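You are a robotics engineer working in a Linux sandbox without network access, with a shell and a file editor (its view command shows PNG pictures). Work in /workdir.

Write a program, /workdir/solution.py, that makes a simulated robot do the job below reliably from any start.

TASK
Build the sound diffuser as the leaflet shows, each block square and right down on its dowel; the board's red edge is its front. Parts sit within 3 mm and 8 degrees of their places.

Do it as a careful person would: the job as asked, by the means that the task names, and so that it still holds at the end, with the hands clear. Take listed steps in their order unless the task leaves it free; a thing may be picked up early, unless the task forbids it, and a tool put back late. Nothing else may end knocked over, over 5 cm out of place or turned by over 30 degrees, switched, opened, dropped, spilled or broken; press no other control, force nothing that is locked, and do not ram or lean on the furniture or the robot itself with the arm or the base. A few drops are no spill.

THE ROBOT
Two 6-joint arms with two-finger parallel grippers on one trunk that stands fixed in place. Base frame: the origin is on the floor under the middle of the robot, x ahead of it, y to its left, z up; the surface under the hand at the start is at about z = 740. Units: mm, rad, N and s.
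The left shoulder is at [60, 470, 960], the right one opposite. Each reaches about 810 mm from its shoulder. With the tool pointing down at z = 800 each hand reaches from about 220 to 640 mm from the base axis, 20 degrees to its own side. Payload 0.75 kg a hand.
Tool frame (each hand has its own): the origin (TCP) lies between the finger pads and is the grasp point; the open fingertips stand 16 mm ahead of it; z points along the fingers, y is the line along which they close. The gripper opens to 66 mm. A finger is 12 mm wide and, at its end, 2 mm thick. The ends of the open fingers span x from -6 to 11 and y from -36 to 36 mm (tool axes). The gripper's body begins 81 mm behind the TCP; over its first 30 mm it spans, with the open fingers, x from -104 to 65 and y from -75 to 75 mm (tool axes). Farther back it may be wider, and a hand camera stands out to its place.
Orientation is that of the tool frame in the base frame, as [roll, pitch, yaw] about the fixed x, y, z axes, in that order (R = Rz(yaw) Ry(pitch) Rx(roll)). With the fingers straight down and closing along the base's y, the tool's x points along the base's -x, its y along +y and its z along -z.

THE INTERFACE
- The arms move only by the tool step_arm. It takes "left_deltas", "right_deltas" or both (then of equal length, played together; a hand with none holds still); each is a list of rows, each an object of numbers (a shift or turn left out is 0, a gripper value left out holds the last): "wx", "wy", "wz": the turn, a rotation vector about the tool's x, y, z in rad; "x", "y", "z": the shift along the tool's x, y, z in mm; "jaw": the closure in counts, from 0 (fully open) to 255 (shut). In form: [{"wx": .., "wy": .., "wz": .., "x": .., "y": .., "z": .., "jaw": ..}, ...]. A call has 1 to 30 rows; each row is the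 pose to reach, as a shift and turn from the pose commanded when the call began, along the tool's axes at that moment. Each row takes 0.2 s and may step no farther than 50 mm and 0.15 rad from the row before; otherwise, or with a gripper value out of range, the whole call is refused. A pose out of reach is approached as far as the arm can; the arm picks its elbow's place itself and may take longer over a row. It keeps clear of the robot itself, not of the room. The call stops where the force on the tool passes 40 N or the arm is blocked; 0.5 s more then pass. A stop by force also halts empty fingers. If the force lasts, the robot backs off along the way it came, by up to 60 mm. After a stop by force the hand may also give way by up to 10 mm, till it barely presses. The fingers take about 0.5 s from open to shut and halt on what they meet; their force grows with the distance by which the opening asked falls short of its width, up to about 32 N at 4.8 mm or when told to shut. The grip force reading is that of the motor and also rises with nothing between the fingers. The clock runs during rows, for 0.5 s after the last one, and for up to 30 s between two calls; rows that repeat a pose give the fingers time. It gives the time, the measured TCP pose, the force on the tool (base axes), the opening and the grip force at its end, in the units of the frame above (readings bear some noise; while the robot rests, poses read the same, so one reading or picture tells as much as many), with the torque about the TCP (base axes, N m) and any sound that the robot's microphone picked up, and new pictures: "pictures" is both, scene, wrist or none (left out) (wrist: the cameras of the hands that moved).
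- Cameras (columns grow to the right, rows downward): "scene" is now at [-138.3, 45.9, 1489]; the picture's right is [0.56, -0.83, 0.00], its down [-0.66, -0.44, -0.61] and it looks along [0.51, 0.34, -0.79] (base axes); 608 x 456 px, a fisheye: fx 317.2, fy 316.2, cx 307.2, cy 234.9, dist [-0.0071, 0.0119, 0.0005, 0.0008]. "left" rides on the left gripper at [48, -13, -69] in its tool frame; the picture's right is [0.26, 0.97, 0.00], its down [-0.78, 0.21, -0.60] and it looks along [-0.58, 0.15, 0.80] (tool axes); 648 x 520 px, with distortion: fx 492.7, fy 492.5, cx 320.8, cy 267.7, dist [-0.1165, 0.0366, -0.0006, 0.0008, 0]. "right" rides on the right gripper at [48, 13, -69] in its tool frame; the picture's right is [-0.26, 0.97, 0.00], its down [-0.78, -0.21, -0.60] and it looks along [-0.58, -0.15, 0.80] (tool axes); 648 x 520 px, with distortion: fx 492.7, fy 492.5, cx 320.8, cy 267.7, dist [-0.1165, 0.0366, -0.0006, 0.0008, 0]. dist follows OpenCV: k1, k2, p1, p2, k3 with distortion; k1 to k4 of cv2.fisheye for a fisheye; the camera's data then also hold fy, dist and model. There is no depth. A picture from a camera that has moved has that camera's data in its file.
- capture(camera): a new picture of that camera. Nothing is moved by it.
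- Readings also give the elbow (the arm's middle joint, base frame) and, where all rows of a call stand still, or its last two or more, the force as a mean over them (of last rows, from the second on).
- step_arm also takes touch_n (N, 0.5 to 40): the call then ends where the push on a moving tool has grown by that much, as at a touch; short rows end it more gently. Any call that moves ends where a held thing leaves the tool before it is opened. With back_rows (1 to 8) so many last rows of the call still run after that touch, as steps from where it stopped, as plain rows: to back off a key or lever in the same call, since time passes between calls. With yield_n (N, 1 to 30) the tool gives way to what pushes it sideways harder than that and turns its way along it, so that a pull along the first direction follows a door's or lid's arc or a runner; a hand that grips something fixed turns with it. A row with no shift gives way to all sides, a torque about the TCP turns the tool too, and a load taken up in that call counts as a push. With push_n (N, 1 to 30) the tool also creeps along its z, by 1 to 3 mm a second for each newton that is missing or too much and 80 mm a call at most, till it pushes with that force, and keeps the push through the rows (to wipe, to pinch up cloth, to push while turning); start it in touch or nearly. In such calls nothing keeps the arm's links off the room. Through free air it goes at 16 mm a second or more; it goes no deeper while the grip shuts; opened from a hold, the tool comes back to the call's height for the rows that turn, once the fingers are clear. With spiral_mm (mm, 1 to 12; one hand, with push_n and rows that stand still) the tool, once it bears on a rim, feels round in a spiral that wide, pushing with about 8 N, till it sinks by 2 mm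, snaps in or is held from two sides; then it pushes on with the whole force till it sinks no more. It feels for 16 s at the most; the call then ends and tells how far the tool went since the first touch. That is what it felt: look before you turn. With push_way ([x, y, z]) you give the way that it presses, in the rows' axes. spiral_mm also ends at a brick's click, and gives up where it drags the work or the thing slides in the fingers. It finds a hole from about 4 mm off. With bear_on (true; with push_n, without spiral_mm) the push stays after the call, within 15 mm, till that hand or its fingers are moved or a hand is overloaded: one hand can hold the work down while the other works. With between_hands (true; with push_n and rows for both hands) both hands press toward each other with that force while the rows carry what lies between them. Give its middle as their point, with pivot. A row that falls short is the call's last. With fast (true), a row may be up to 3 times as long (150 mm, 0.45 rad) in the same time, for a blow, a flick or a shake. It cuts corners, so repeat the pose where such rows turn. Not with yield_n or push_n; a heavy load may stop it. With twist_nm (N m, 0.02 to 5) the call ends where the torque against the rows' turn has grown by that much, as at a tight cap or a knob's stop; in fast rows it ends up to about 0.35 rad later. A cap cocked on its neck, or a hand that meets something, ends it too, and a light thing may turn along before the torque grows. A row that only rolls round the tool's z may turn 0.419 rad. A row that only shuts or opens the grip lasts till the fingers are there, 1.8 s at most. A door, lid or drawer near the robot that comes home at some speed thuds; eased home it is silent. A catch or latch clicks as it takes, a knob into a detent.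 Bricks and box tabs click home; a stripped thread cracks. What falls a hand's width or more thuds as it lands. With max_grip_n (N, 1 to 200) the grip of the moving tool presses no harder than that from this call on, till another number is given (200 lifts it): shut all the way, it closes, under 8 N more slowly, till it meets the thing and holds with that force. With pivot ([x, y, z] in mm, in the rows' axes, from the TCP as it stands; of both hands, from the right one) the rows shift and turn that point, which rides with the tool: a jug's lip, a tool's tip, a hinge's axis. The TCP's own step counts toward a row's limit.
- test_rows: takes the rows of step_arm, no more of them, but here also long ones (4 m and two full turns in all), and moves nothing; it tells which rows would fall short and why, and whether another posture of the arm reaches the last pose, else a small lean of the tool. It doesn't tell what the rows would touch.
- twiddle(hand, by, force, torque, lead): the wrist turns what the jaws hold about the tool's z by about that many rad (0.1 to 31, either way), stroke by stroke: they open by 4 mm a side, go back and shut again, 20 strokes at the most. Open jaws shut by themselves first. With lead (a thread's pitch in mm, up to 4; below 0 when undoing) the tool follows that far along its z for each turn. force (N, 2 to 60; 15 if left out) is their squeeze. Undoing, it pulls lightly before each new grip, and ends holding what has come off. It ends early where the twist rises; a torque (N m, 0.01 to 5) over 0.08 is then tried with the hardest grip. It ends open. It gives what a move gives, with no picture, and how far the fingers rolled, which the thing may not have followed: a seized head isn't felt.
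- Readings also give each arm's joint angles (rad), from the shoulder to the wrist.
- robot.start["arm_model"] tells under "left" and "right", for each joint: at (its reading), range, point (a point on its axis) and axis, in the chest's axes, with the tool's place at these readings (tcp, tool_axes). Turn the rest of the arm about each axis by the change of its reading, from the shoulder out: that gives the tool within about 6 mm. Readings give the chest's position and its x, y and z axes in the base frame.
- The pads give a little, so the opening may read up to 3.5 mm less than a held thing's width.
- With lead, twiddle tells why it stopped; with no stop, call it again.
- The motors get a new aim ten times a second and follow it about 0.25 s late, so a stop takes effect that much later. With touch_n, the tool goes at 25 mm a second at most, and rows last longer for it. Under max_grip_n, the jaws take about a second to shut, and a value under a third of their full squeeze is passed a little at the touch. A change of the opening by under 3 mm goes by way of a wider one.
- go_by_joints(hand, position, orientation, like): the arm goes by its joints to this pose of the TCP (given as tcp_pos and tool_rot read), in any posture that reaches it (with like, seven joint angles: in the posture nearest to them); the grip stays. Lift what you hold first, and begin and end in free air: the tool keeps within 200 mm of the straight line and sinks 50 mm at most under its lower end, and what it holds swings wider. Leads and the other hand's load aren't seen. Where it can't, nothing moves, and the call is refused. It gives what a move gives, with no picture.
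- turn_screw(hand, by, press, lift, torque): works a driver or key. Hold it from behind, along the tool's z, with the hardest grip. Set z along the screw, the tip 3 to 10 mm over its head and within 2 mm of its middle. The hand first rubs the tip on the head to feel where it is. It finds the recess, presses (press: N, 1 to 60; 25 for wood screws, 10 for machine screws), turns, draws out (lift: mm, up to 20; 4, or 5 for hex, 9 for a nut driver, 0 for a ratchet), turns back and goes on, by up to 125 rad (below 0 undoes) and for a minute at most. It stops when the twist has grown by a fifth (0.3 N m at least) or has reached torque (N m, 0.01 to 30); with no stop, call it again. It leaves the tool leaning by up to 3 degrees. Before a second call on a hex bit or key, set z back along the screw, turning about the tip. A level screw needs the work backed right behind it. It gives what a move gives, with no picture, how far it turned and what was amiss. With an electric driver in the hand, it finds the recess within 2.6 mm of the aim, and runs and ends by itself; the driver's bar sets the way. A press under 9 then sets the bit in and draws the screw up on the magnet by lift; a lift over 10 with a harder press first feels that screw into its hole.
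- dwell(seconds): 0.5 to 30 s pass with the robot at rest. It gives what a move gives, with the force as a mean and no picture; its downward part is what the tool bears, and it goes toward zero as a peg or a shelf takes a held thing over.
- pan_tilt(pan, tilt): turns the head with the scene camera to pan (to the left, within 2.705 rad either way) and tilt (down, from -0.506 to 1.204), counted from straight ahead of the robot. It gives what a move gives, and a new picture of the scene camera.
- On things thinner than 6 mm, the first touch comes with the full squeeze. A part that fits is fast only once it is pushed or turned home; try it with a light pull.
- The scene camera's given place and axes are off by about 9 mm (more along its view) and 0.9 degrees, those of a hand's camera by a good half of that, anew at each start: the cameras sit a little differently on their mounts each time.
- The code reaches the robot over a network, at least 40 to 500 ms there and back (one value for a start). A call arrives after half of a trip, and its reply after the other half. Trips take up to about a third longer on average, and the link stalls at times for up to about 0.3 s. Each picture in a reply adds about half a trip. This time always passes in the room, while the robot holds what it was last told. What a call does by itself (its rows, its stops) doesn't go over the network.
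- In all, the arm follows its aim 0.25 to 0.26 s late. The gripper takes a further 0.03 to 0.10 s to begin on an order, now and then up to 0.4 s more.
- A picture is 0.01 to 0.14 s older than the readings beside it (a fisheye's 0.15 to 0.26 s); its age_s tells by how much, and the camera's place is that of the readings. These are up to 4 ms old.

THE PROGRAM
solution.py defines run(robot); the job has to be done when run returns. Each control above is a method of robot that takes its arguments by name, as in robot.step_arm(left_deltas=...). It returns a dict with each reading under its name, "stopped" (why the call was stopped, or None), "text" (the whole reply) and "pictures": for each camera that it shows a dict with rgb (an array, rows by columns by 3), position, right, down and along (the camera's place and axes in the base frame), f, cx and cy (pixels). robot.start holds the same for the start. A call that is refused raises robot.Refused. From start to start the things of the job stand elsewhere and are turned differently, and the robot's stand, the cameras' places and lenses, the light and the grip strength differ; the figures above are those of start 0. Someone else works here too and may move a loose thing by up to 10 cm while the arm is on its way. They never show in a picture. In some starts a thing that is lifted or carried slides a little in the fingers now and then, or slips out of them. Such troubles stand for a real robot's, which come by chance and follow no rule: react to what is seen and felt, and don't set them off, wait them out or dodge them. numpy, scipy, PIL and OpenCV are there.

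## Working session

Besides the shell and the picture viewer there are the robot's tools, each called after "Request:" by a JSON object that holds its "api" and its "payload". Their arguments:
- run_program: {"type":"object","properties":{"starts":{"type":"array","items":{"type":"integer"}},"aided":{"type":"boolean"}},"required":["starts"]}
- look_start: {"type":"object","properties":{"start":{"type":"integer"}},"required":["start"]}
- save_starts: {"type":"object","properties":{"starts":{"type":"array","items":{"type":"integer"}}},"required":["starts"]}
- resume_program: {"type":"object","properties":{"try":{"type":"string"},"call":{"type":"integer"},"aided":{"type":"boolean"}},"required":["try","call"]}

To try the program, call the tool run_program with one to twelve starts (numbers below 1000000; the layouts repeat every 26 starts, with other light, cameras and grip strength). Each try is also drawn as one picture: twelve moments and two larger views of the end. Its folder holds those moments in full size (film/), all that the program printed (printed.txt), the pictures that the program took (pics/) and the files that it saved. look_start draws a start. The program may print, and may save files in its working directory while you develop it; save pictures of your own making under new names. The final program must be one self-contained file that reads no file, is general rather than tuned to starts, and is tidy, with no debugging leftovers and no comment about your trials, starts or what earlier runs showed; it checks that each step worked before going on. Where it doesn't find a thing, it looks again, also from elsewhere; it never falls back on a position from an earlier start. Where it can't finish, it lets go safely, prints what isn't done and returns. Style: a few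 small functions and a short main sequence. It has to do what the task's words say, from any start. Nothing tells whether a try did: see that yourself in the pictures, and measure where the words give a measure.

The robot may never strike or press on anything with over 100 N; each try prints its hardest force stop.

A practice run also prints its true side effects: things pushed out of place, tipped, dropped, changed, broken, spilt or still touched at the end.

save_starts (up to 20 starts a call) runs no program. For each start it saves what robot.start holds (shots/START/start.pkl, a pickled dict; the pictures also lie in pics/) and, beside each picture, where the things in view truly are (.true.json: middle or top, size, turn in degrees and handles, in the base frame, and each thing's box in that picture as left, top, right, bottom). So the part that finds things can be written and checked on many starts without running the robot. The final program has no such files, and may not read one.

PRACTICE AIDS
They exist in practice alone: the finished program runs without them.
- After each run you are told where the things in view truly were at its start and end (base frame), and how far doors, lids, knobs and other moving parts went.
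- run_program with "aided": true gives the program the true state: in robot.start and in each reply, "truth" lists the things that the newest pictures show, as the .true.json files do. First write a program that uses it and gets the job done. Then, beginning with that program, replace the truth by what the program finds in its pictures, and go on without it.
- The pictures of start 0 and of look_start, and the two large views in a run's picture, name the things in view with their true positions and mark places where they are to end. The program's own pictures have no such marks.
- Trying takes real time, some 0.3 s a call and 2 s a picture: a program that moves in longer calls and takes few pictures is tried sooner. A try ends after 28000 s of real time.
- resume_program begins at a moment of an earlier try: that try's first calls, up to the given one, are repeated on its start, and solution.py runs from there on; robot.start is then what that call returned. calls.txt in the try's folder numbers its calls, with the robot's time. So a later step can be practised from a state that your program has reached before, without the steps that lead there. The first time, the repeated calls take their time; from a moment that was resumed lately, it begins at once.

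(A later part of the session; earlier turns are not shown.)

View /workdir/v/lay.png

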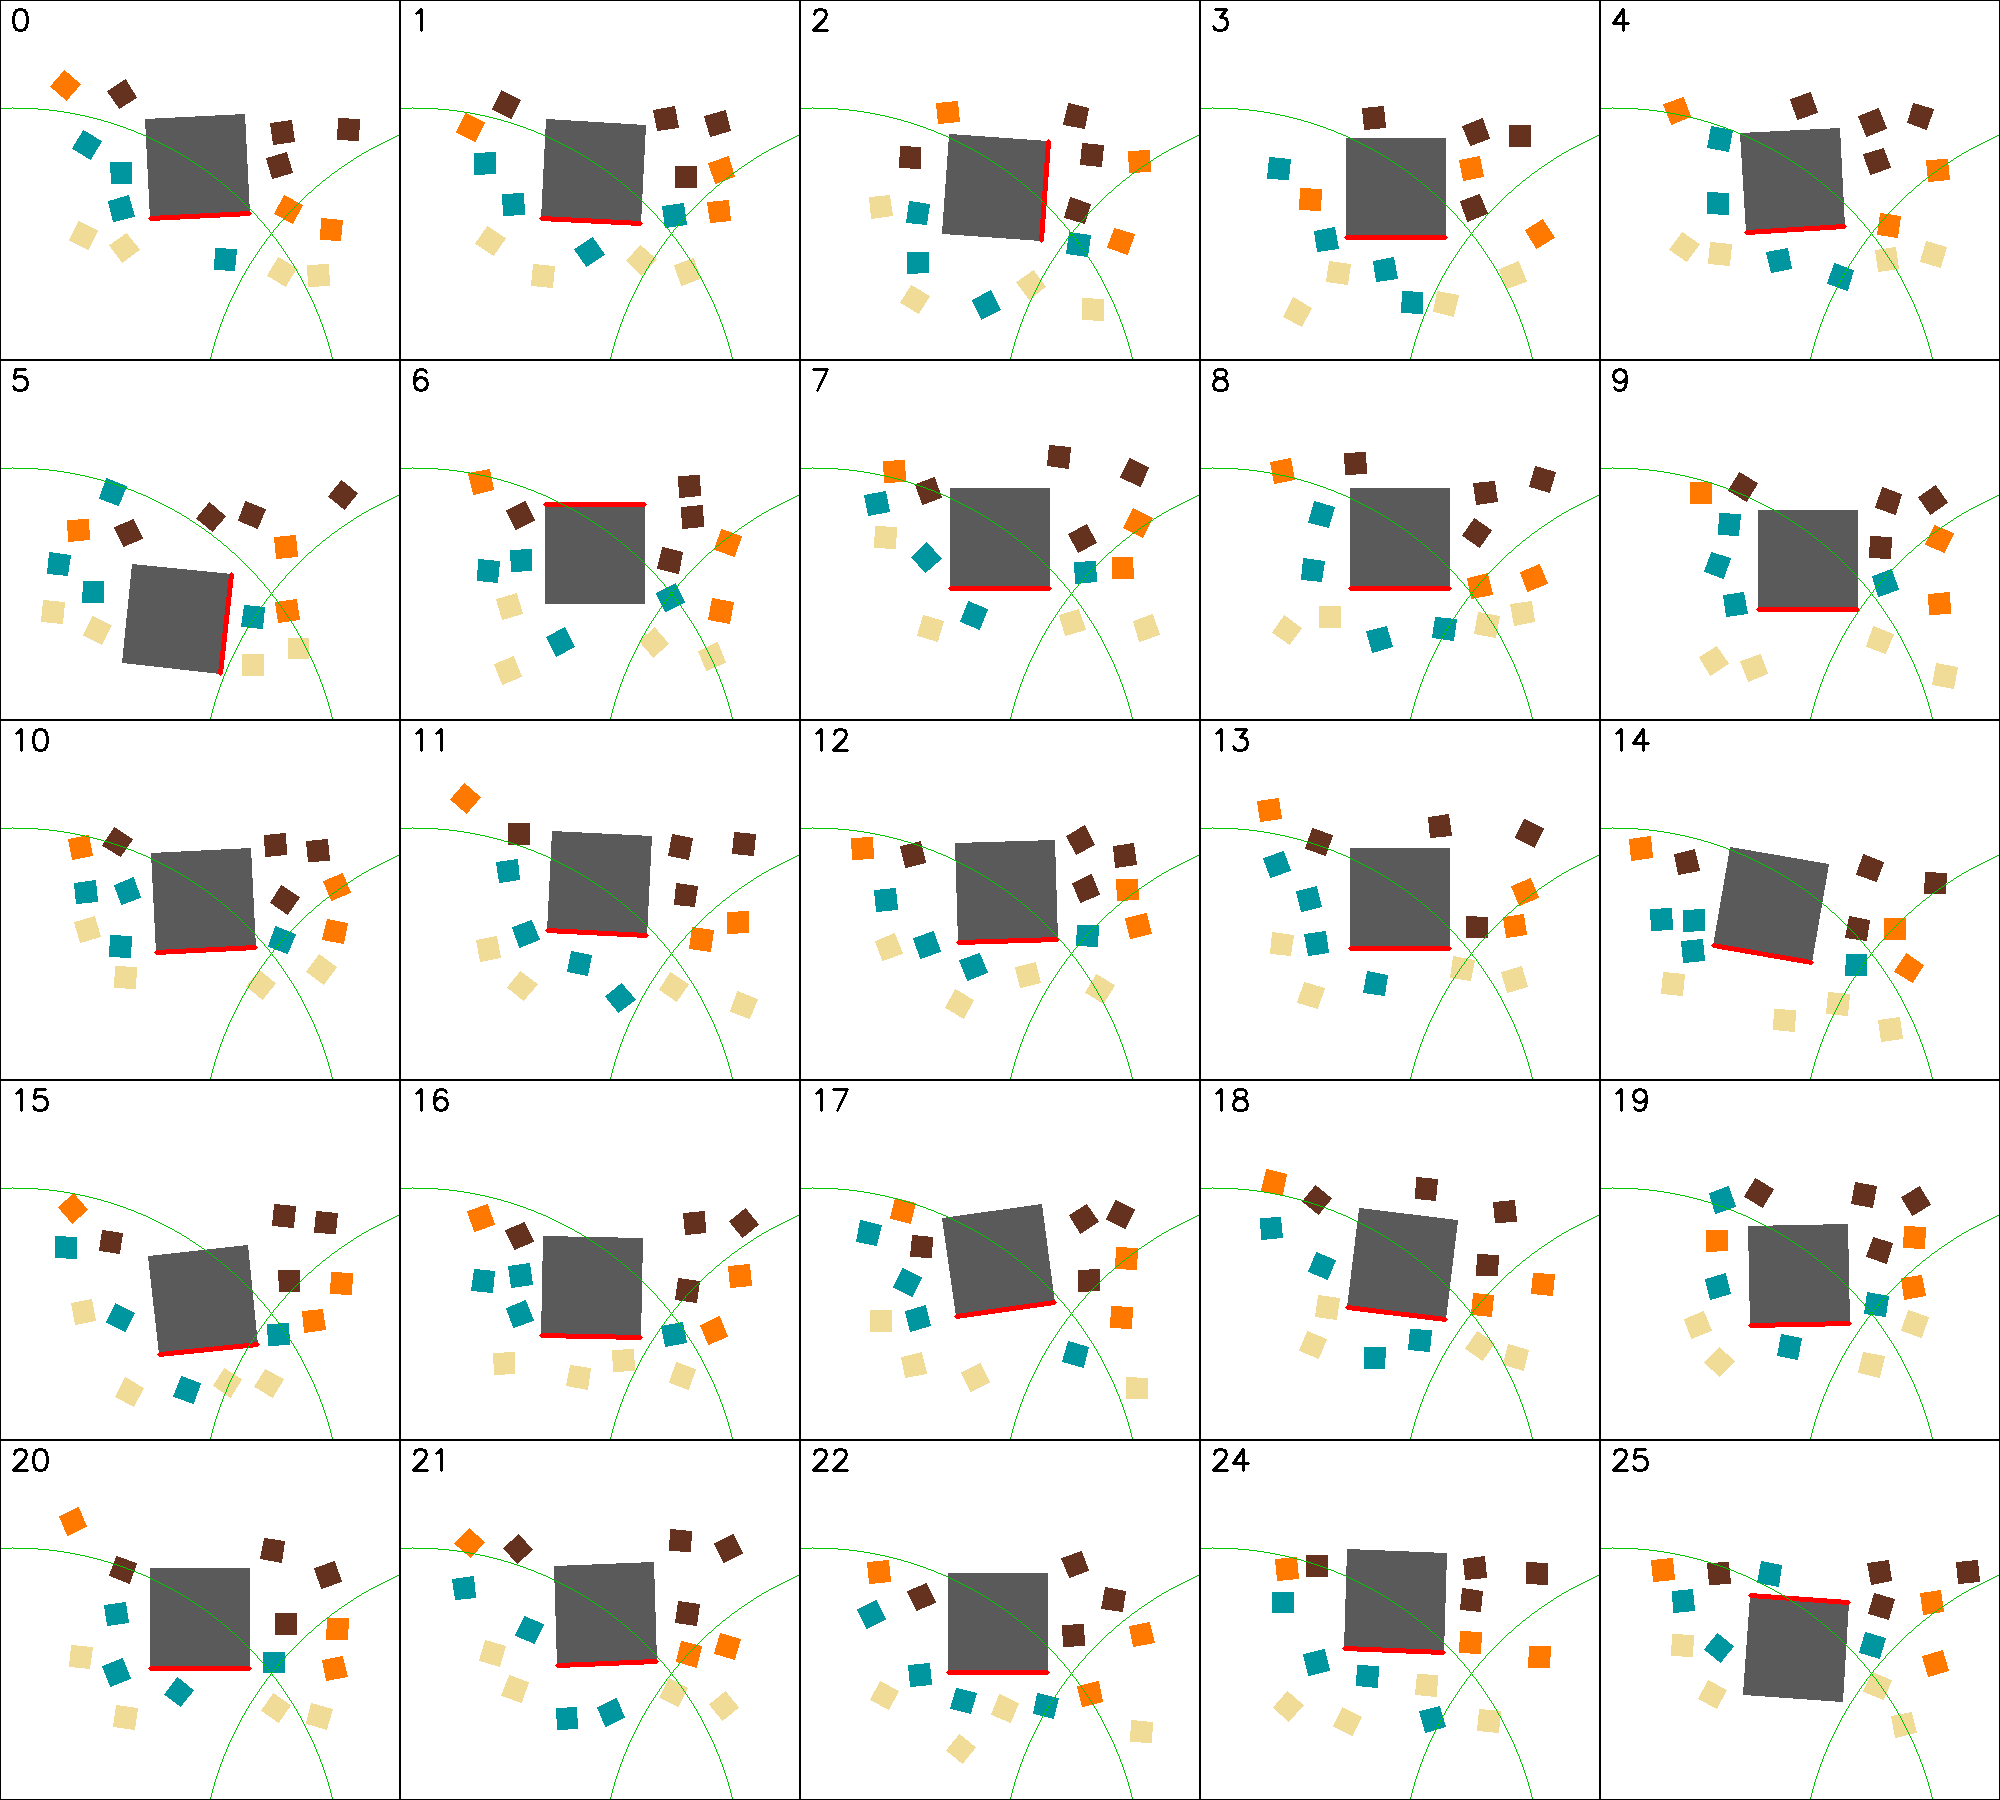

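```bash
cd /workdir; python3 -c "
import pickle,cv2,numpy as np,glob
S=[s for s in range(26) if s!=23]
for c in ['left','right']:
  for k in range(0,25,9):
    ims=[]
    for s in S[k:k+9]:
        d=pickle.load(open(f'shots/{s}/start.pkl','rb'))
        im=d['pictures'][c]['rgb'][::-1,::-1,::-1].copy()
        cv2.putText(im,str(s),(10,30),0,1,(0,255,0),2)
        ims.append(im)
    while len(ims)<9: ims.append(ims[0]*0)
    cv2.imwrite(f'v/{c}{k}.png',np.vstack([np.hstack(ims[:3]),np.hstack(ims[3:6]),np.hstack(ims[6:])]))
"
```

```text
(no output)
```

View /workdir/v/left0.png

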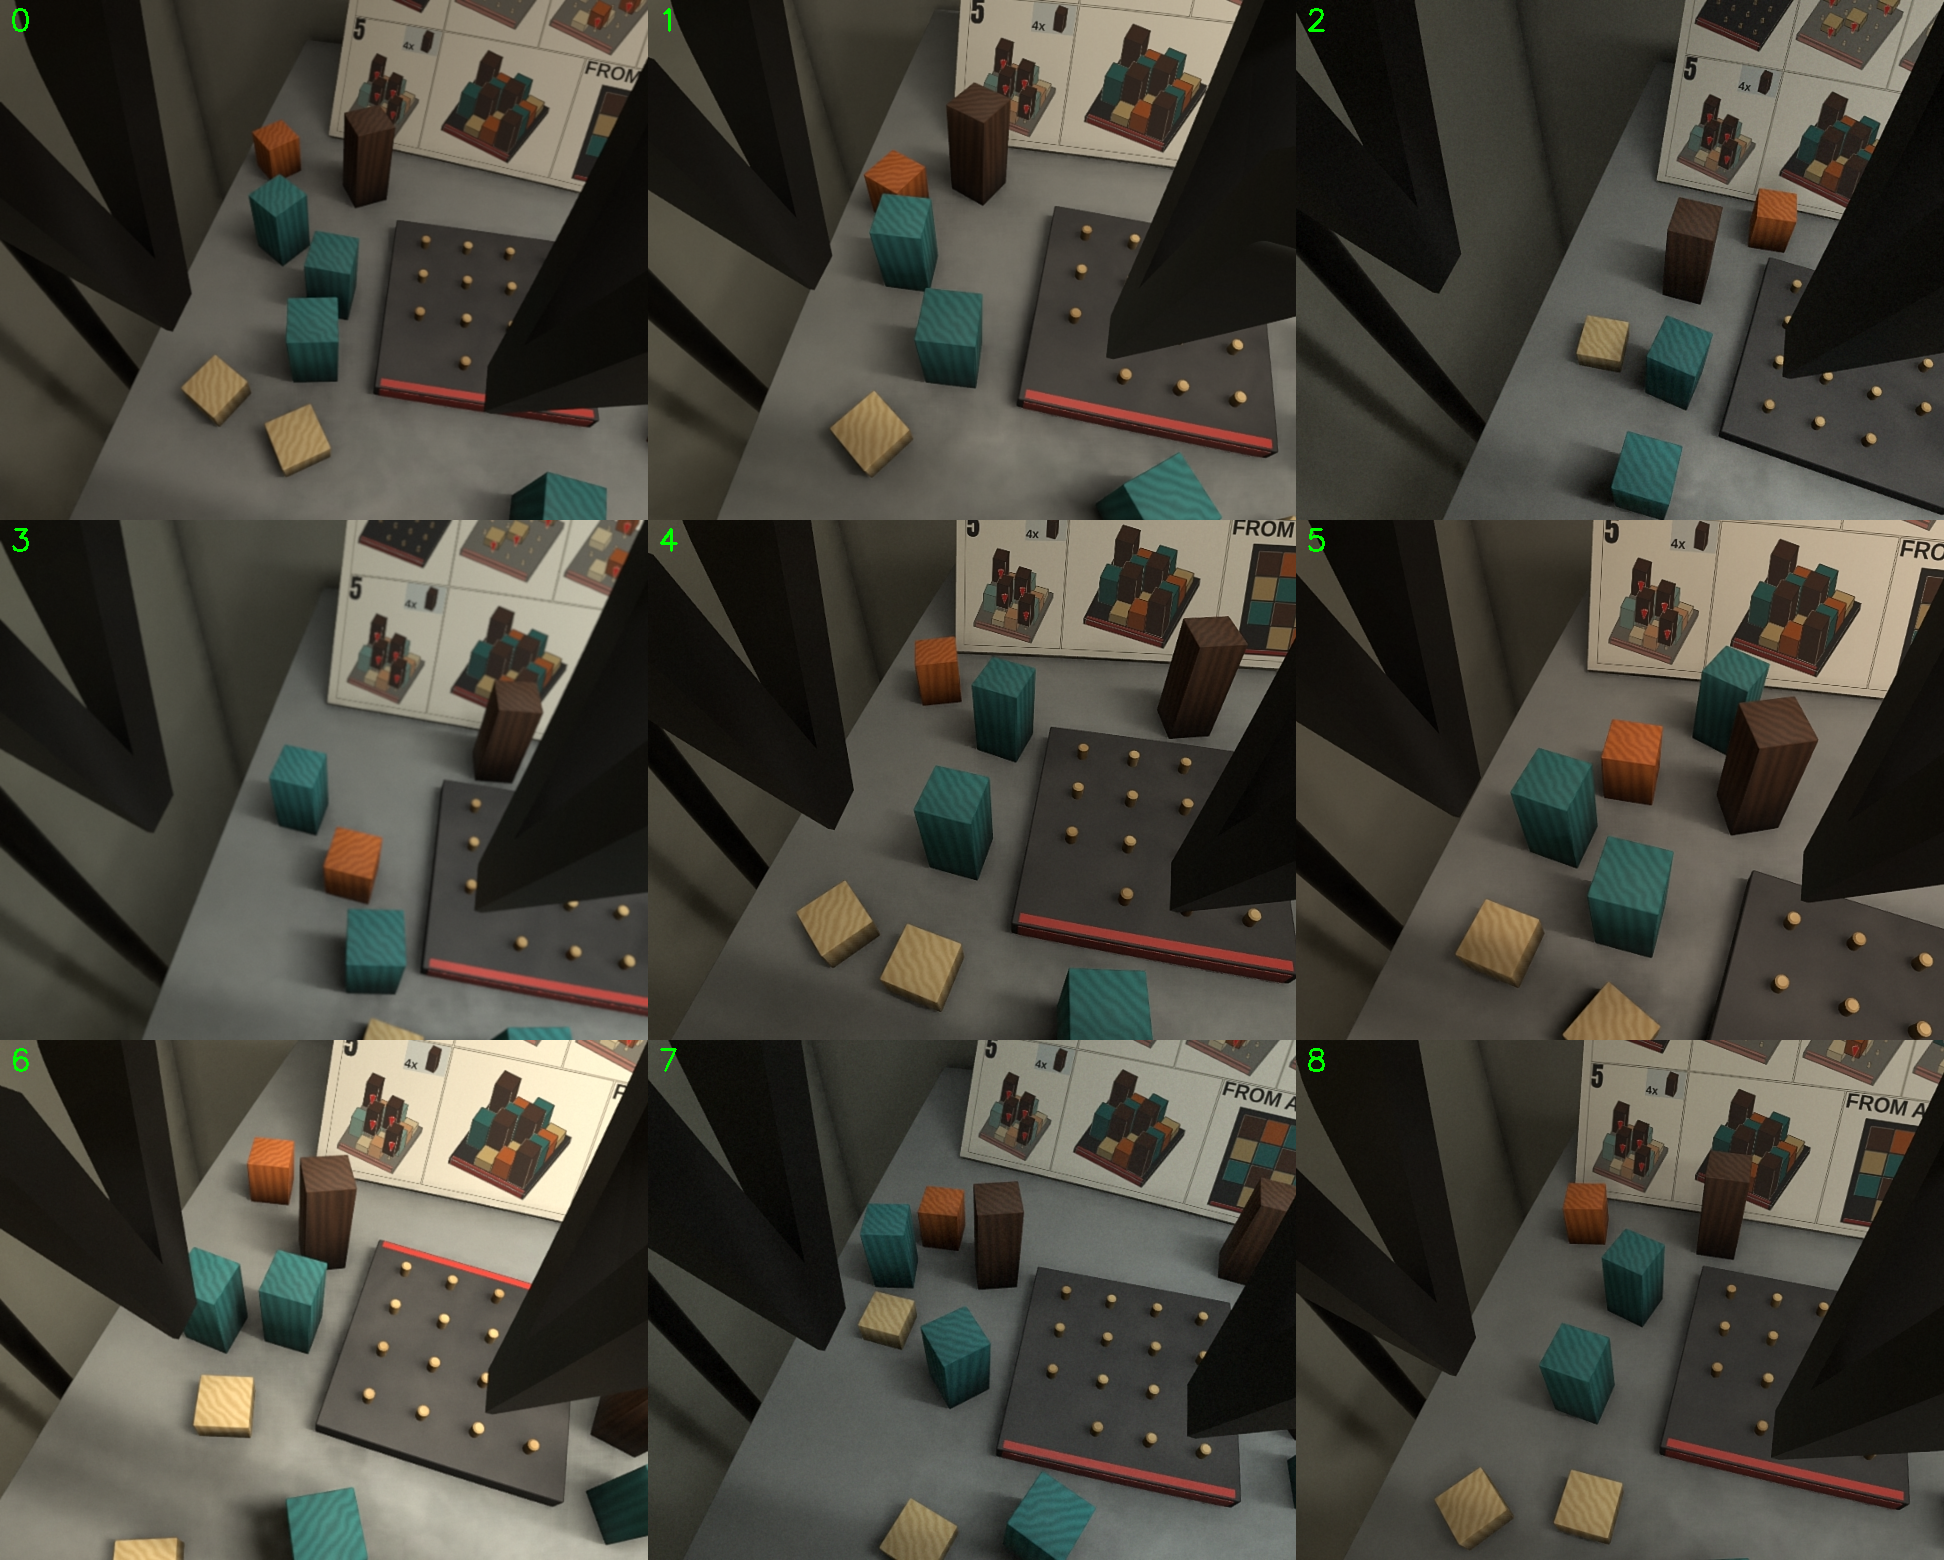

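```bash
cd /workdir; cat > solution.py <<'E'
import numpy as np, pickle, os, time
from scipy.spatial.transform import Rotation as Ro
def tool(yaw,tilt):
    return (Ro.from_euler('z',yaw,degrees=True)*Ro.from_euler('y',-tilt,degrees=True)).as_matrix()@np.diag([-1,1,-1.])
def run(robot):
    print(os.getcwd(), os.listdir('.'), os.cpu_count())
    log=[]
    st=robot.start
    cmd={h:(np.array(st[h+'_tcp_pos']),Ro.from_euler('xyz',st[h+'_tool_rot']).as_matrix()) for h in ('left','right')}
    def move(h,p,R,pic=None,jaw=None):
        p0,R0=cmd[h]; d=R0.T@(np.array(p)-p0); w=Ro.from_matrix(R0.T@R).as_rotvec()
        n=int(max(1,np.ceil(np.linalg.norm(d)/30),np.ceil(np.linalg.norm(w)/.14)))
        rows=[dict(zip(('x','y','z','wx','wy','wz'),map(float,np.r_[d,w]*min(1,(i+1)/n)))) for i in range(min(30,n+2))]
        if jaw is not None:
            for r in rows: r['jaw']=jaw
        t=time.time()
        r=robot.step_arm(**{h+'_deltas':rows},**({'pictures':pic} if pic else {}))
        cmd[h]=(np.array(p,float),R)
        e=Ro.from_matrix(Ro.from_euler('xyz',r[h+'_tool_rot']).as_matrix()@R.T).as_rotvec()
        print(h,np.round(p),'err',np.round(np.array(r[h+'_tcp_pos'])-p,1),np.round(np.degrees(e),1),r[h+'_ft_force'],r['stopped'],r['time'],round(time.time()-t,1))
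        log.append(dict(hand=h,cmd=cmd[h],r=r))
        return r
    r=move('right',[300,-250,1020],tool(0,0))
    print(r['text']); print(r.keys())
    r=robot.pan_tilt(pan=0.2,tilt=0.8); log.append(dict(r=r))
    move('left',[560,170,1010],tool(-10,15),'wrist')
    move('left',[620,100,940],tool(-10,25),'wrist')
    b=[t for t in st['truth']['things'] if 'board' in t['name']][0] if isinstance(st['truth'],dict) else [t for t in st['truth'] if 'board' in t['name']][0]
    c=np.array(b['centre'])
    rng=np.random.default_rng(0)
    for yaw,tilt,d in [(0,0,200),(0,-15,200),(0,-30,230),(-30,-20,170),(-30,0,170),(-60,0,200),(-90,0,200),(-90,-20,230),(-90,15,260),(-120,0,200),(-60,15,240),(-30,15,240),(0,15,240),(30,0,200),(0,0,200),(0,0,300),(0,0,200)]:
        R=tool(yaw,tilt)
        al=R@np.array([-.58,.15,.8])
        move('left',c-al*d,R,'wrist')
    for j in (60,120,180,255,0):
        r=move('left',*cmd['left'],'wrist',jaw=j); print(r['left_width'],r['left_finger_force'])
    pickle.dump((st,log),open('log.pkl','wb'))
E
```

```text
(no output)
```

Request:
{"api": "run_program", "payload": {"starts": [0], "aided": true}}

```text
start 0: the program ran to its end; ended at 53 s after 26 calls; force stops 0; side effects: none; picture: runs/003_start0/film.png
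truly, at the start (base frame, mm): dowelled board middle [552.0, 134.0, 755.0], turned -87.0 degrees; short cream block middle [404.0, 267.0, 752.0], turned 38.0 degrees; short cream block middle [360.0, -19.0, 752.0], turned -31.0 degrees; short cream block middle [353.0, -86.0, 752.0], turned -87.0 degrees; short cream block middle [426.0, 342.0, 752.0], turned -115.0 degrees; teal block middle [475.0, 273.0, 777.0], turned -75.0 degrees; teal block middle [383.0, 84.0, 777.0], turned -94.0 degrees; orange block middle [474.0, -31.0, 765.0], turned -119.0 degrees; teal block middle [591.0, 336.0, 777.0], turned -122.0 degrees; teal block middle [540.0, 273.0, 777.0], turned -89.0 degrees; tall brown block middle [554.0, -14.0, 790.0], turned -73.0 degrees; orange block middle [437.0, -109.0, 765.0], turned -95.0 degrees; orange block middle [699.0, 375.0, 765.0], turned -132.0 degrees; tall brown block middle [683.0, 271.0, 790.0], turned 33.0 degrees; tall brown block middle [614.0, -20.0, 790.0], turned -82.0 degrees; tall brown block middle [619.0, -140.0, 790.0], turned -94.0 degrees
truly, at the end (base frame, mm): dowelled board middle [552.0, 134.0, 755.0], turned -87.0 degrees; short cream block middle [404.0, 267.0, 752.0], turned 38.0 degrees; short cream block middle [360.0, -19.0, 752.0], turned -31.0 degrees; short cream block middle [353.0, -86.0, 752.0], turned -87.0 degrees; short cream block middle [426.0, 342.0, 752.0], turned -115.0 degrees; teal block middle [475.0, 273.0, 777.0], turned -75.0 degrees; teal block middle [383.0, 84.0, 777.0], turned -94.0 degrees; orange block middle [474.0, -31.0, 765.0], turned -119.0 degrees; teal block middle [591.0, 336.0, 777.0], turned -122.0 degrees; teal block middle [540.0, 273.0, 777.0], turned -89.0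 degrees; tall brown block middle [554.0, -14.0, 790.0], turned -73.0 degrees; orange block middle [437.0, -109.0, 765.0], turned -95.0 degrees; orange block middle [699.0, 375.0, 765.0], turned -132.0 degrees; tall brown block middle [683.0, 271.0, 790.0], turned 33.0 degrees; tall brown block middle [614.0, -20.0, 790.0], turned -82.0 degrees; tall brown block middle [619.0, -140.0, 790.0], turned -94.0 degrees
ht_elbow', "right joints allow a turn about the tool's z of", 'chest position', 'chest axes', 'head pan, tilt', 'truth', 'pictures'])
left [ 560  170 1010] err [-1.3 -2.6  2.4] [-0.1  0.4 -0.2] [-10.8, 6.8, -4.4] None 6.7 1.6
left [620 100 940] err [-17.2  21.3  20.8] [0.2 3.  0.1] [-4.8, 2.3, -0.7] None 8.4 1.2
left [436. 104. 915.] err [-15.1  20.2  15.6] [ 1.5  3.4 -0.2] [6.9, -7.0, 0.5] None 11.1 1.6
left [481. 104. 940.] err [-22.5  20.3  25.8] [ 0.5  0.8 -0.3] [-7.2, 5.3, -1.2] None 12.4 1.2
left [528. 100. 981.] err [-69.6  24.6 -15.3] [  0.4 -14.1  -0.6] [-5.6, 3.6, -2.4] None 13.5 0.9
left [499. 135. 917.] err [-54.6  25.8 -35.9] [  1.5 -12.5   0.3] [8.6, -7.3, -0.3] None 15.6 1.3
left [454. 161. 891.] err [-47.1  26.3 -40. ] [  1.4 -12.6  -0.1] [5.2, -4.6, -0.5] None 17.5 1.3
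left [468. 219. 915.] err [-51.7  21.9 -35.4] [  0.8 -13.2  -0.2] [4.6, -4.5, -2.5] None 19.6 1.5
left [522. 250. 915.] err [-57.1  24.  -13.9] [  0.3 -14.1  -0.1] [-5.7, 2.4, -0.4] None 21.7 1.3
left [518. 196. 974.] err [-71.3  27.8 -14.7] [ -0.1 -13.7  -0.3] [-5.2, 5.4, -2.2] None 23.6 1.3
left [513. 333. 917.] err [-55.6  24.7 -25.8] [  0.1 -12.6  -0.5] [7.1, -1.3, 0.4] None 25.9 2.0
left [584. 249. 915.] err [-57.4  25.9  -0.4] [ -0.  -13.6   0.4] [-6.5, 3.4, -0.6] None 28.1 1.5
left [429. 275. 904.] err [-46.3  24.9 -42.2] [  0.8 -13.   -0.3] [5.8, -2.1, -1.7] None 31.0 1.8
left [375. 195. 904.] err [-47.5  25.7 -46.3] [  0.2 -14.3  -0. ] [-2.3, 4.0, 0.3] None 33.0 1.4
left [368.  98. 904.] err [-46.4  29.  -50.7] [  0.3 -14.5  -0.3] [-2.2, 5.8, -0.3] None 35.1 1.5
left [467.  50. 915.] err [-54.7  24.5 -29.2] [  0.6 -14.1  -0.6] [-5.2, 6.6, -0.5] None 37.4 1.5
left [436. 104. 915.] err [-50.8  24.5 -49.4] [  1.7 -13.    0.2] [4.1, -6.1, 0.1] None 39.5 1.6
left [378.  89. 995.] err [-68.   23.5 -63.2] [  1.5 -13.4  -0.2] [3.0, -3.6, -1.3] None 41.5 1.5
left [436. 104. 915.] err [-54.7  26.8 -34.1] [  0.9 -13.8  -0.1] [-3.7, 4.3, 0.1] None 43.5 1.4
left [436. 104. 915.] err [-53.2  25.6 -33.9] [  0.4 -13.9  -0. ] [-2.3, 3.4, 1.2] None 45.3 1.4
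49.9 0.0
left [436. 104. 915.] err [-52.9  25.4 -33.8] [  0.3 -14.    0. ] [-2.1, 3.5, 1.0] None 47.0 1.3
35.0 0.1
left [436. 104. 915.] err [-52.8  25.6 -33.8] [  0.4 -13.9   0.1] [-4.0, 4.4, -0.5] None 48.6 1.1
18.9 0.0
left [436. 104. 915.] err [-52.4  25.2 -33.6] [  0.4 -13.9   0.1] [-3.0, 3.4, 0.0] None 50.3 1.3
0.0 24.9
left [436. 104. 915.] err [-53.   25.1 -33.7] [  0.3 -13.8   0.1] [0.6, -0.9, 0.5] None 52.6 1.3
66.0 0.1
```

```bash
cd /workdir; ls runs/003_start0 runs/003_start0/pics | head -40; head -30 runs/003_start0/printed.txt; head -c 1500 runs/003_start0/calls.txt; python3 -c "
import pickle
st,log=pickle.load(open('runs/003_start0/log.pkl','rb'))
for i in (3,6): print(log[i]['r']['text'])
print(str(log[3]['r']['truth'])[:600])
"
```

```text
runs/003_start0:
calls.txt
film
film.png
log.pkl
pics
printed.txt
solution.py

runs/003_start0/pics:
000_left.json
000_left.png
000_right.json
000_right.png
000_scene.json
000_scene.png
002_scene.json
002_scene.png
003_left.json
003_left.png
004_left.json
004_left.png
005_left.json
005_left.png
007_left.json
007_left.png
008_left.json
008_left.png
009_left.json
009_left.png
010_left.json
010_left.png
012_left.json
012_left.png
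013_left.json
013_left.png
014_left.json
014_left.png
016_left.json
016_left.png
/workdir/runs/003_start0 ['.link', 'solution.py', 'printed.txt', 'pics'] 2
right [ 300 -250 1020] err [ 0.5 -0.7 -6.1] [-0.2  0.7 -0.3] [2.7, 4.0, 0.8] None 2.3 0.8
time: 2.3
left_tcp_pos: [350.6, 228.2, 1058.4]
left_tool_rot: [3.133, -0.009, 3.142]
left_ft_force: [0.5, 0.0, 0.3]
left_mean force: [0.52, -0.02, -0.12]
left_torque: [-0.05, -0.04, -0.02]
left_width: 66.0
left_finger_force: 0.0
left_joint angles: [0.695, 0.072, 0.0, 1.489, 0.0, 1.595, 0.693]
left_elbow: [122.2, 418.0, 1254.9]
right_tcp_pos: [300.5, -250.7, 1013.9]
right_tool_rot: [-3.138, -0.012, 3.136]
right_ft_force: [2.7, 4.0, 0.8]
right_mean force: [3.57, 4.07, 0.96]
right_torque: [-0.08, 0.06, -0.01]
right_width: 66.0
right_finger_force: 0.0
right_joint angles: [0.737, -0.091, 0.0, 1.831, 0.005, 1.415, 0.738]
right_elbow: [83.9, -447.9, 1264.0]
right joints allow a turn about the tool's z of: [2.269, -3.665]
chest position: [0.0, 0.1, 960.0]
chest axes: [[1.0, 0.0, 0.0], [0.0, 1.0, 0.0], [0.0, 0.0, 1.0]]
head pan, tilt: [0.59, 0.913]
dict_keys(['stopped', 'text', 'time', 'left_tcp_pos', 'left_tool_rot', 'left_ft_force', 'left_mean force', 'left_torque', 'left_width', 'left_finger_force', 'left_joint angles', 'left_elbow', 'right_tcp_pos', 'right_tool_rot', 'right_ft_force', 'right_mean force', 'right_torque', 'right_width', 'right_finger_force', 'right_joint angles', 'right_elbow', "right joints allow a turn about the tool's z of", 'chest position', 'chest axes', 'head pan, tilt', 'truth', 'pictures'])
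left [ 560  170 1010] err [-1.3 -2.6  2.4] [-0.1  0.4 -0.2] [-10.8, 6.8, -4.4] None 6.7 1.6
left [620 100 940] err [-17.2  21.3  20.8] [0.2 3.  0.1] [-4.8, 2.3, -0.7] None 8.4 1.2
left [436. 104. 915.] err [-15.1  20.2  15.6] [ 1.5  3.4 -0.2] [6.9, -7.0, 0.5] None 11.1 1.6
left [481. 104. 940.] err [-22.5  20.3  25.8] [ 0.5  0.8 -0.3] [-7.2, 5.3, -1.2] None 12.4 1.2
1 2.3 s step_arm
2 3.8 s pan_tilt
3 6.7 s step_arm
4 8.4 s step_arm
5 11.1 s step_arm
6 12.4 s step_arm
7 13.5 s step_arm
8 15.6 s step_arm
9 17.5 s step_arm
10 19.6 s step_arm
11 21.7 s step_arm
12 23.6 s step_arm
13 25.9 s step_arm
14 28.1 s step_arm
15 31.0 s step_arm
16 33.0 s step_arm
17 35.1 s step_arm
18 37.4 s step_arm
19 39.5 s step_arm
20 41.5 s step_arm
21 43.5 s step_arm
22 45.3 s step_arm
23 47.0 s step_arm
24 48.6 s step_arm
25 50.3 s step_arm
26 52.6 s step_arm
time: 8.4
left_tcp_pos: [602.8, 121.3, 960.8]
left_tool_rot: [-3.135, 0.384, 2.971]
left_ft_force: [-4.8, 2.3, -0.7]
left_torque: [-0.1, -0.11, -0.04]
left_width: 66.0
left_finger_force: 0.0
left_joint angles: [0.62, 1.031, 0.0, 0.258, -0.155, 1.501, 0.428]
left_elbow: [295.0, 302.9, 1063.0]
left hand out of reach, approached as far as the arm can: row 3 (row 3: the arm is stretched; short by 6.0 mm and 0.0 rad)
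right_tcp_pos: [300.1, -251.5, 1014.0]
right_tool_rot: [-3.138, -0.012, 3.136]
right_ft_force: [3.1, 2.6, -0.1]
right_torque: [-0.09, 0.04, 0.02]
right_width: 66.0
right_finger_force: 0.1
right_joint angles: [0.735, -0.093, 0.0, 1.833, 0.007, 1.414, 0.738]
right_elbow: [83.0, -448.9, 1264.0]
left joints allow a turn about the tool's z of: [3.491, -2.618]
chest position: [0.0, 0.1, 960.0]
chest axes: [[1.0, 0.0, 0.0], [0.0, 1.0, 0.0], [0.0, 0.0, 1.0]]
head pan, tilt: [0.202, 0.799]
time: 13.5
left_tcp_pos: [458.9, 124.1, 965.7]
left_tool_rot: [3.133, -0.278, 3.135]
left_ft_force: [-5.6, 3.6, -2.4]
left_torque: [-0.1, -0.13, 0.05]
left_width: 66.0
left_finger_force: 0.1
left_joint angles: [0.654, 0.988, 0.0, 0.304, 0.183, 2.072, 0.716]
left_elbow: [285.0, 298.0, 1075.0]
left hand out of reach, approached as far as the arm can: row 1 (row 1: the arm is stretched; short by 21.0 mm and 0.087 rad)
right_tcp_pos: [299.9, -251.8, 1014.3]
right_tool_rot: [-3.138, -0.012, 3.136]
right_ft_force: [1.7, 1.5, 0.3]
right_torque: [-0.05, 0.01, -0.02]
right_width: 66.0
right_finger_force: 0.1
right_joint angles: [0.735, -0.096, 0.0, 1.834, 0.007, 1.414, 0.738]
right_elbow: [83.0, -448.9, 1264.0]
left joints allow a turn about the tool's z of: [3.665, -2.269]
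chest position: [0.0, 0.1, 960.0]
chest axes: [[1.0, 0.0, 0.0], [0.0, 1.0, 0.0], [0.0, 0.0, 1.0]]
head pan, tilt: [0.202, 0.799]
[{'name': 'dowelled board', 'centre': [552.0, 134.0, 755.0], 'size': [180.0, 180.0, 30.0], 'yaw': -87.0, 'tilt': 0, 'foot_top_z': [740.0, 770.0]}, {'name': 'short cream block', 'centre': [404.0, 267.0, 752.0], 'size': [38.0, 38.0, 25.0], 'yaw': 38.0, 'tilt': 0, 'foot_top_z': [740.0, 765.0]}, {'name': 'short cream block', 'centre': [360.0, -19.0, 752.0], 'size': [38.0, 38.0, 25.0], 'yaw': -31.0, 'tilt': 0, 'foot_top_z': [740.0, 765.0]}, {'name': 'short cream block', 'centre': [353.0, -86.0, 752.0], 'size': [38.0, 38.0, 25.0], 'yaw': -87.0, 'tilt': 0, 'foot_top_z': [740.0, 765.0]}, {'name': 'sho
```

View /workdir/runs/003_start0/film.png

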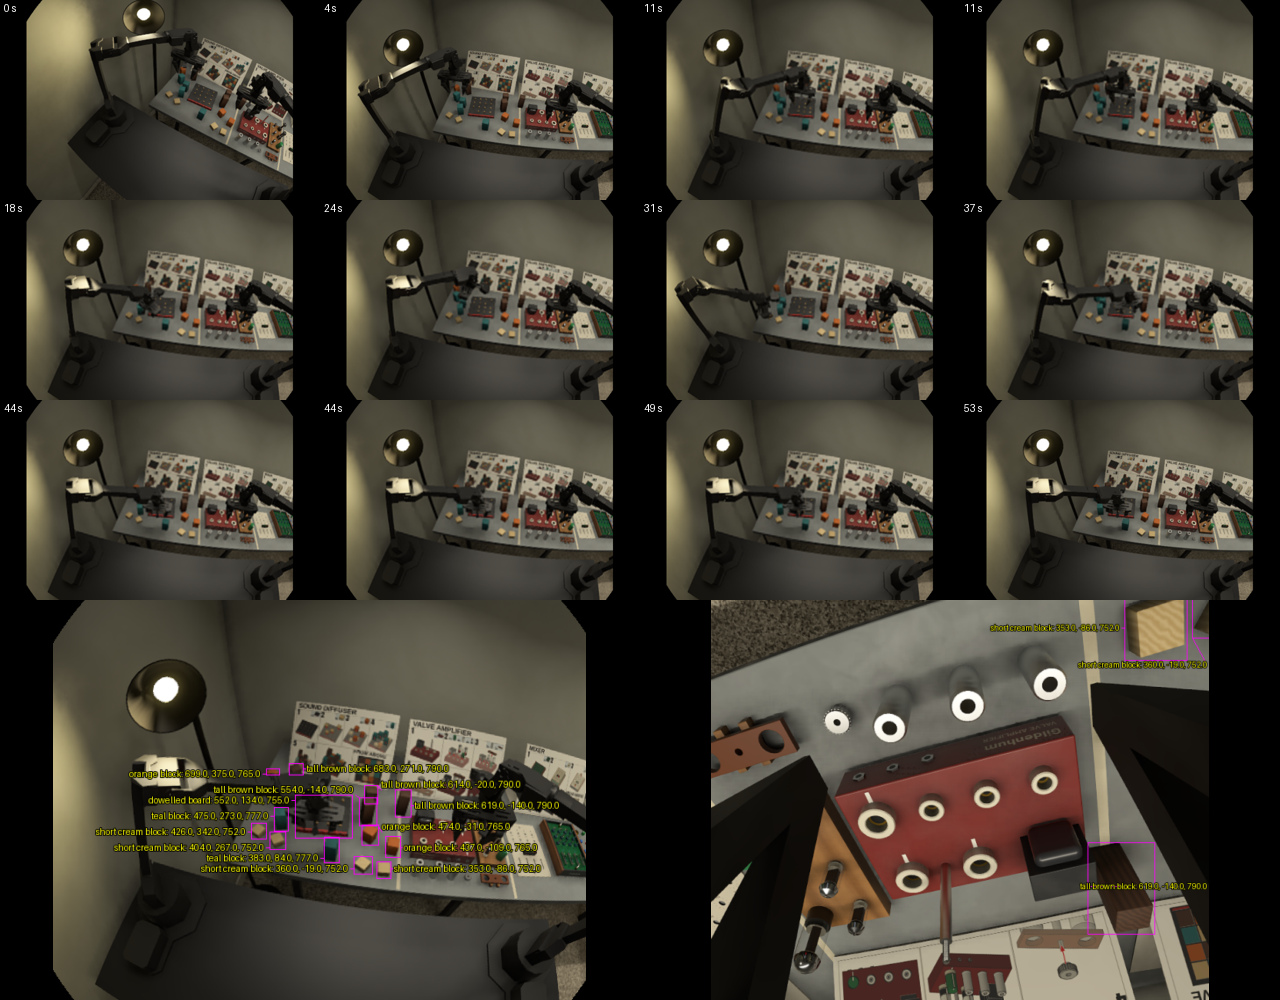

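```bash
cd /workdir; cat > mont.py <<'E'
import sys,cv2,numpy as np
# usage: mont.py out cols scale files...
out,cols,sc=sys.argv[1],int(sys.argv[2]),float(sys.argv[3])
ims=[]
for f in sys.argv[4:]:
    im=cv2.imread(f)
    if 'left' in f or 'right' in f: im=im[::-1,::-1]
    im=cv2.resize(im,(int(648*sc),int(520*sc)),interpolation=cv2.INTER_AREA if sc<1 else cv2.INTER_CUBIC)
    cv2.putText(im,f.split('/')[-1][:-4],(5,15),0,.5,(0,255,0),1)
    ims.append(im)
while len(ims)%cols: ims.append(ims[0]*0)
cv2.imwrite(out,np.vstack([np.hstack(ims[i:i+cols]) for i in range(0,len(ims),cols)]))
E
P=runs/003_start0/pics; python3 mont.py v/a.png 3 1 $P/003_left.png $P/004_left.png $P/009_left.png $P/012_left.png $P/025_left.png $P/002_scene.png
```

```text
(no output)
```

View /workdir/v/a.png

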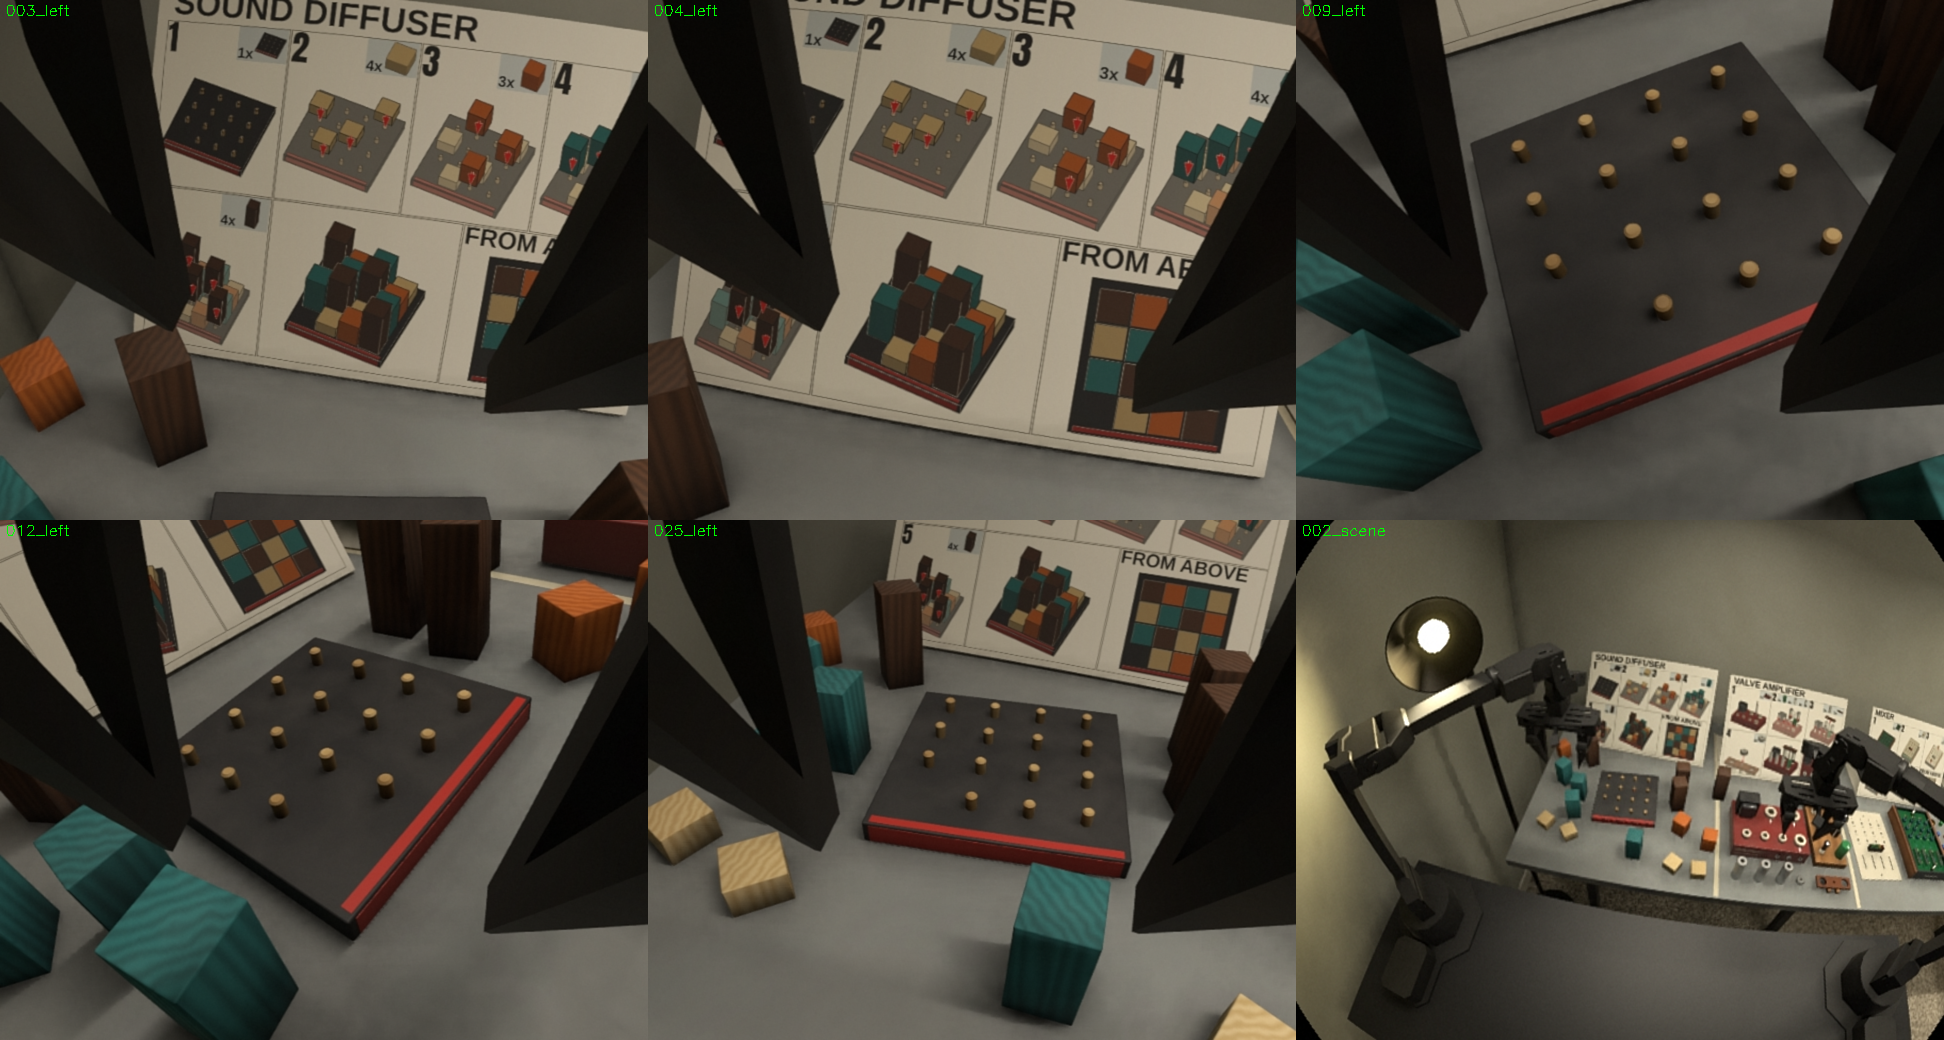

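```bash
cd /workdir; python3 -c "
import cv2,numpy as np,pickle
im=cv2.imread('runs/003_start0/pics/025_left.png')[::-1,::-1]
a=cv2.resize(im[20:180,450:610],None,fx=4,fy=4,interpolation=cv2.INTER_CUBIC)
im=cv2.imread('runs/003_start0/pics/012_left.png')[::-1,::-1]
b=cv2.resize(im[220:300,320:400],None,fx=8,fy=8,interpolation=cv2.INTER_CUBIC)
im=cv2.imread('runs/003_start0/pics/009_left.png')[::-1,::-1]
c=cv2.resize(im[285:445,230:390],None,fx=4,fy=4,interpolation=cv2.INTER_CUBIC)
top=np.clip(np.hstack([a,b,c])*1.6,0,255).astype(np.uint8)
ims=[]
for s in range(26):
    if s==23: continue
    p=pickle.load(open(f'shots/{s}/start.pkl','rb'))['pictures']['right']['rgb'][::-1,::-1,::-1]
    ims.append(p[0:180,0:240])
ims=ims[:24]
cv2.imwrite('v/a.png',np.vstack([top]+[np.hstack(ims[i:i+8]) for i in (0,8,16)]))
"
```

```text
(no output)
```

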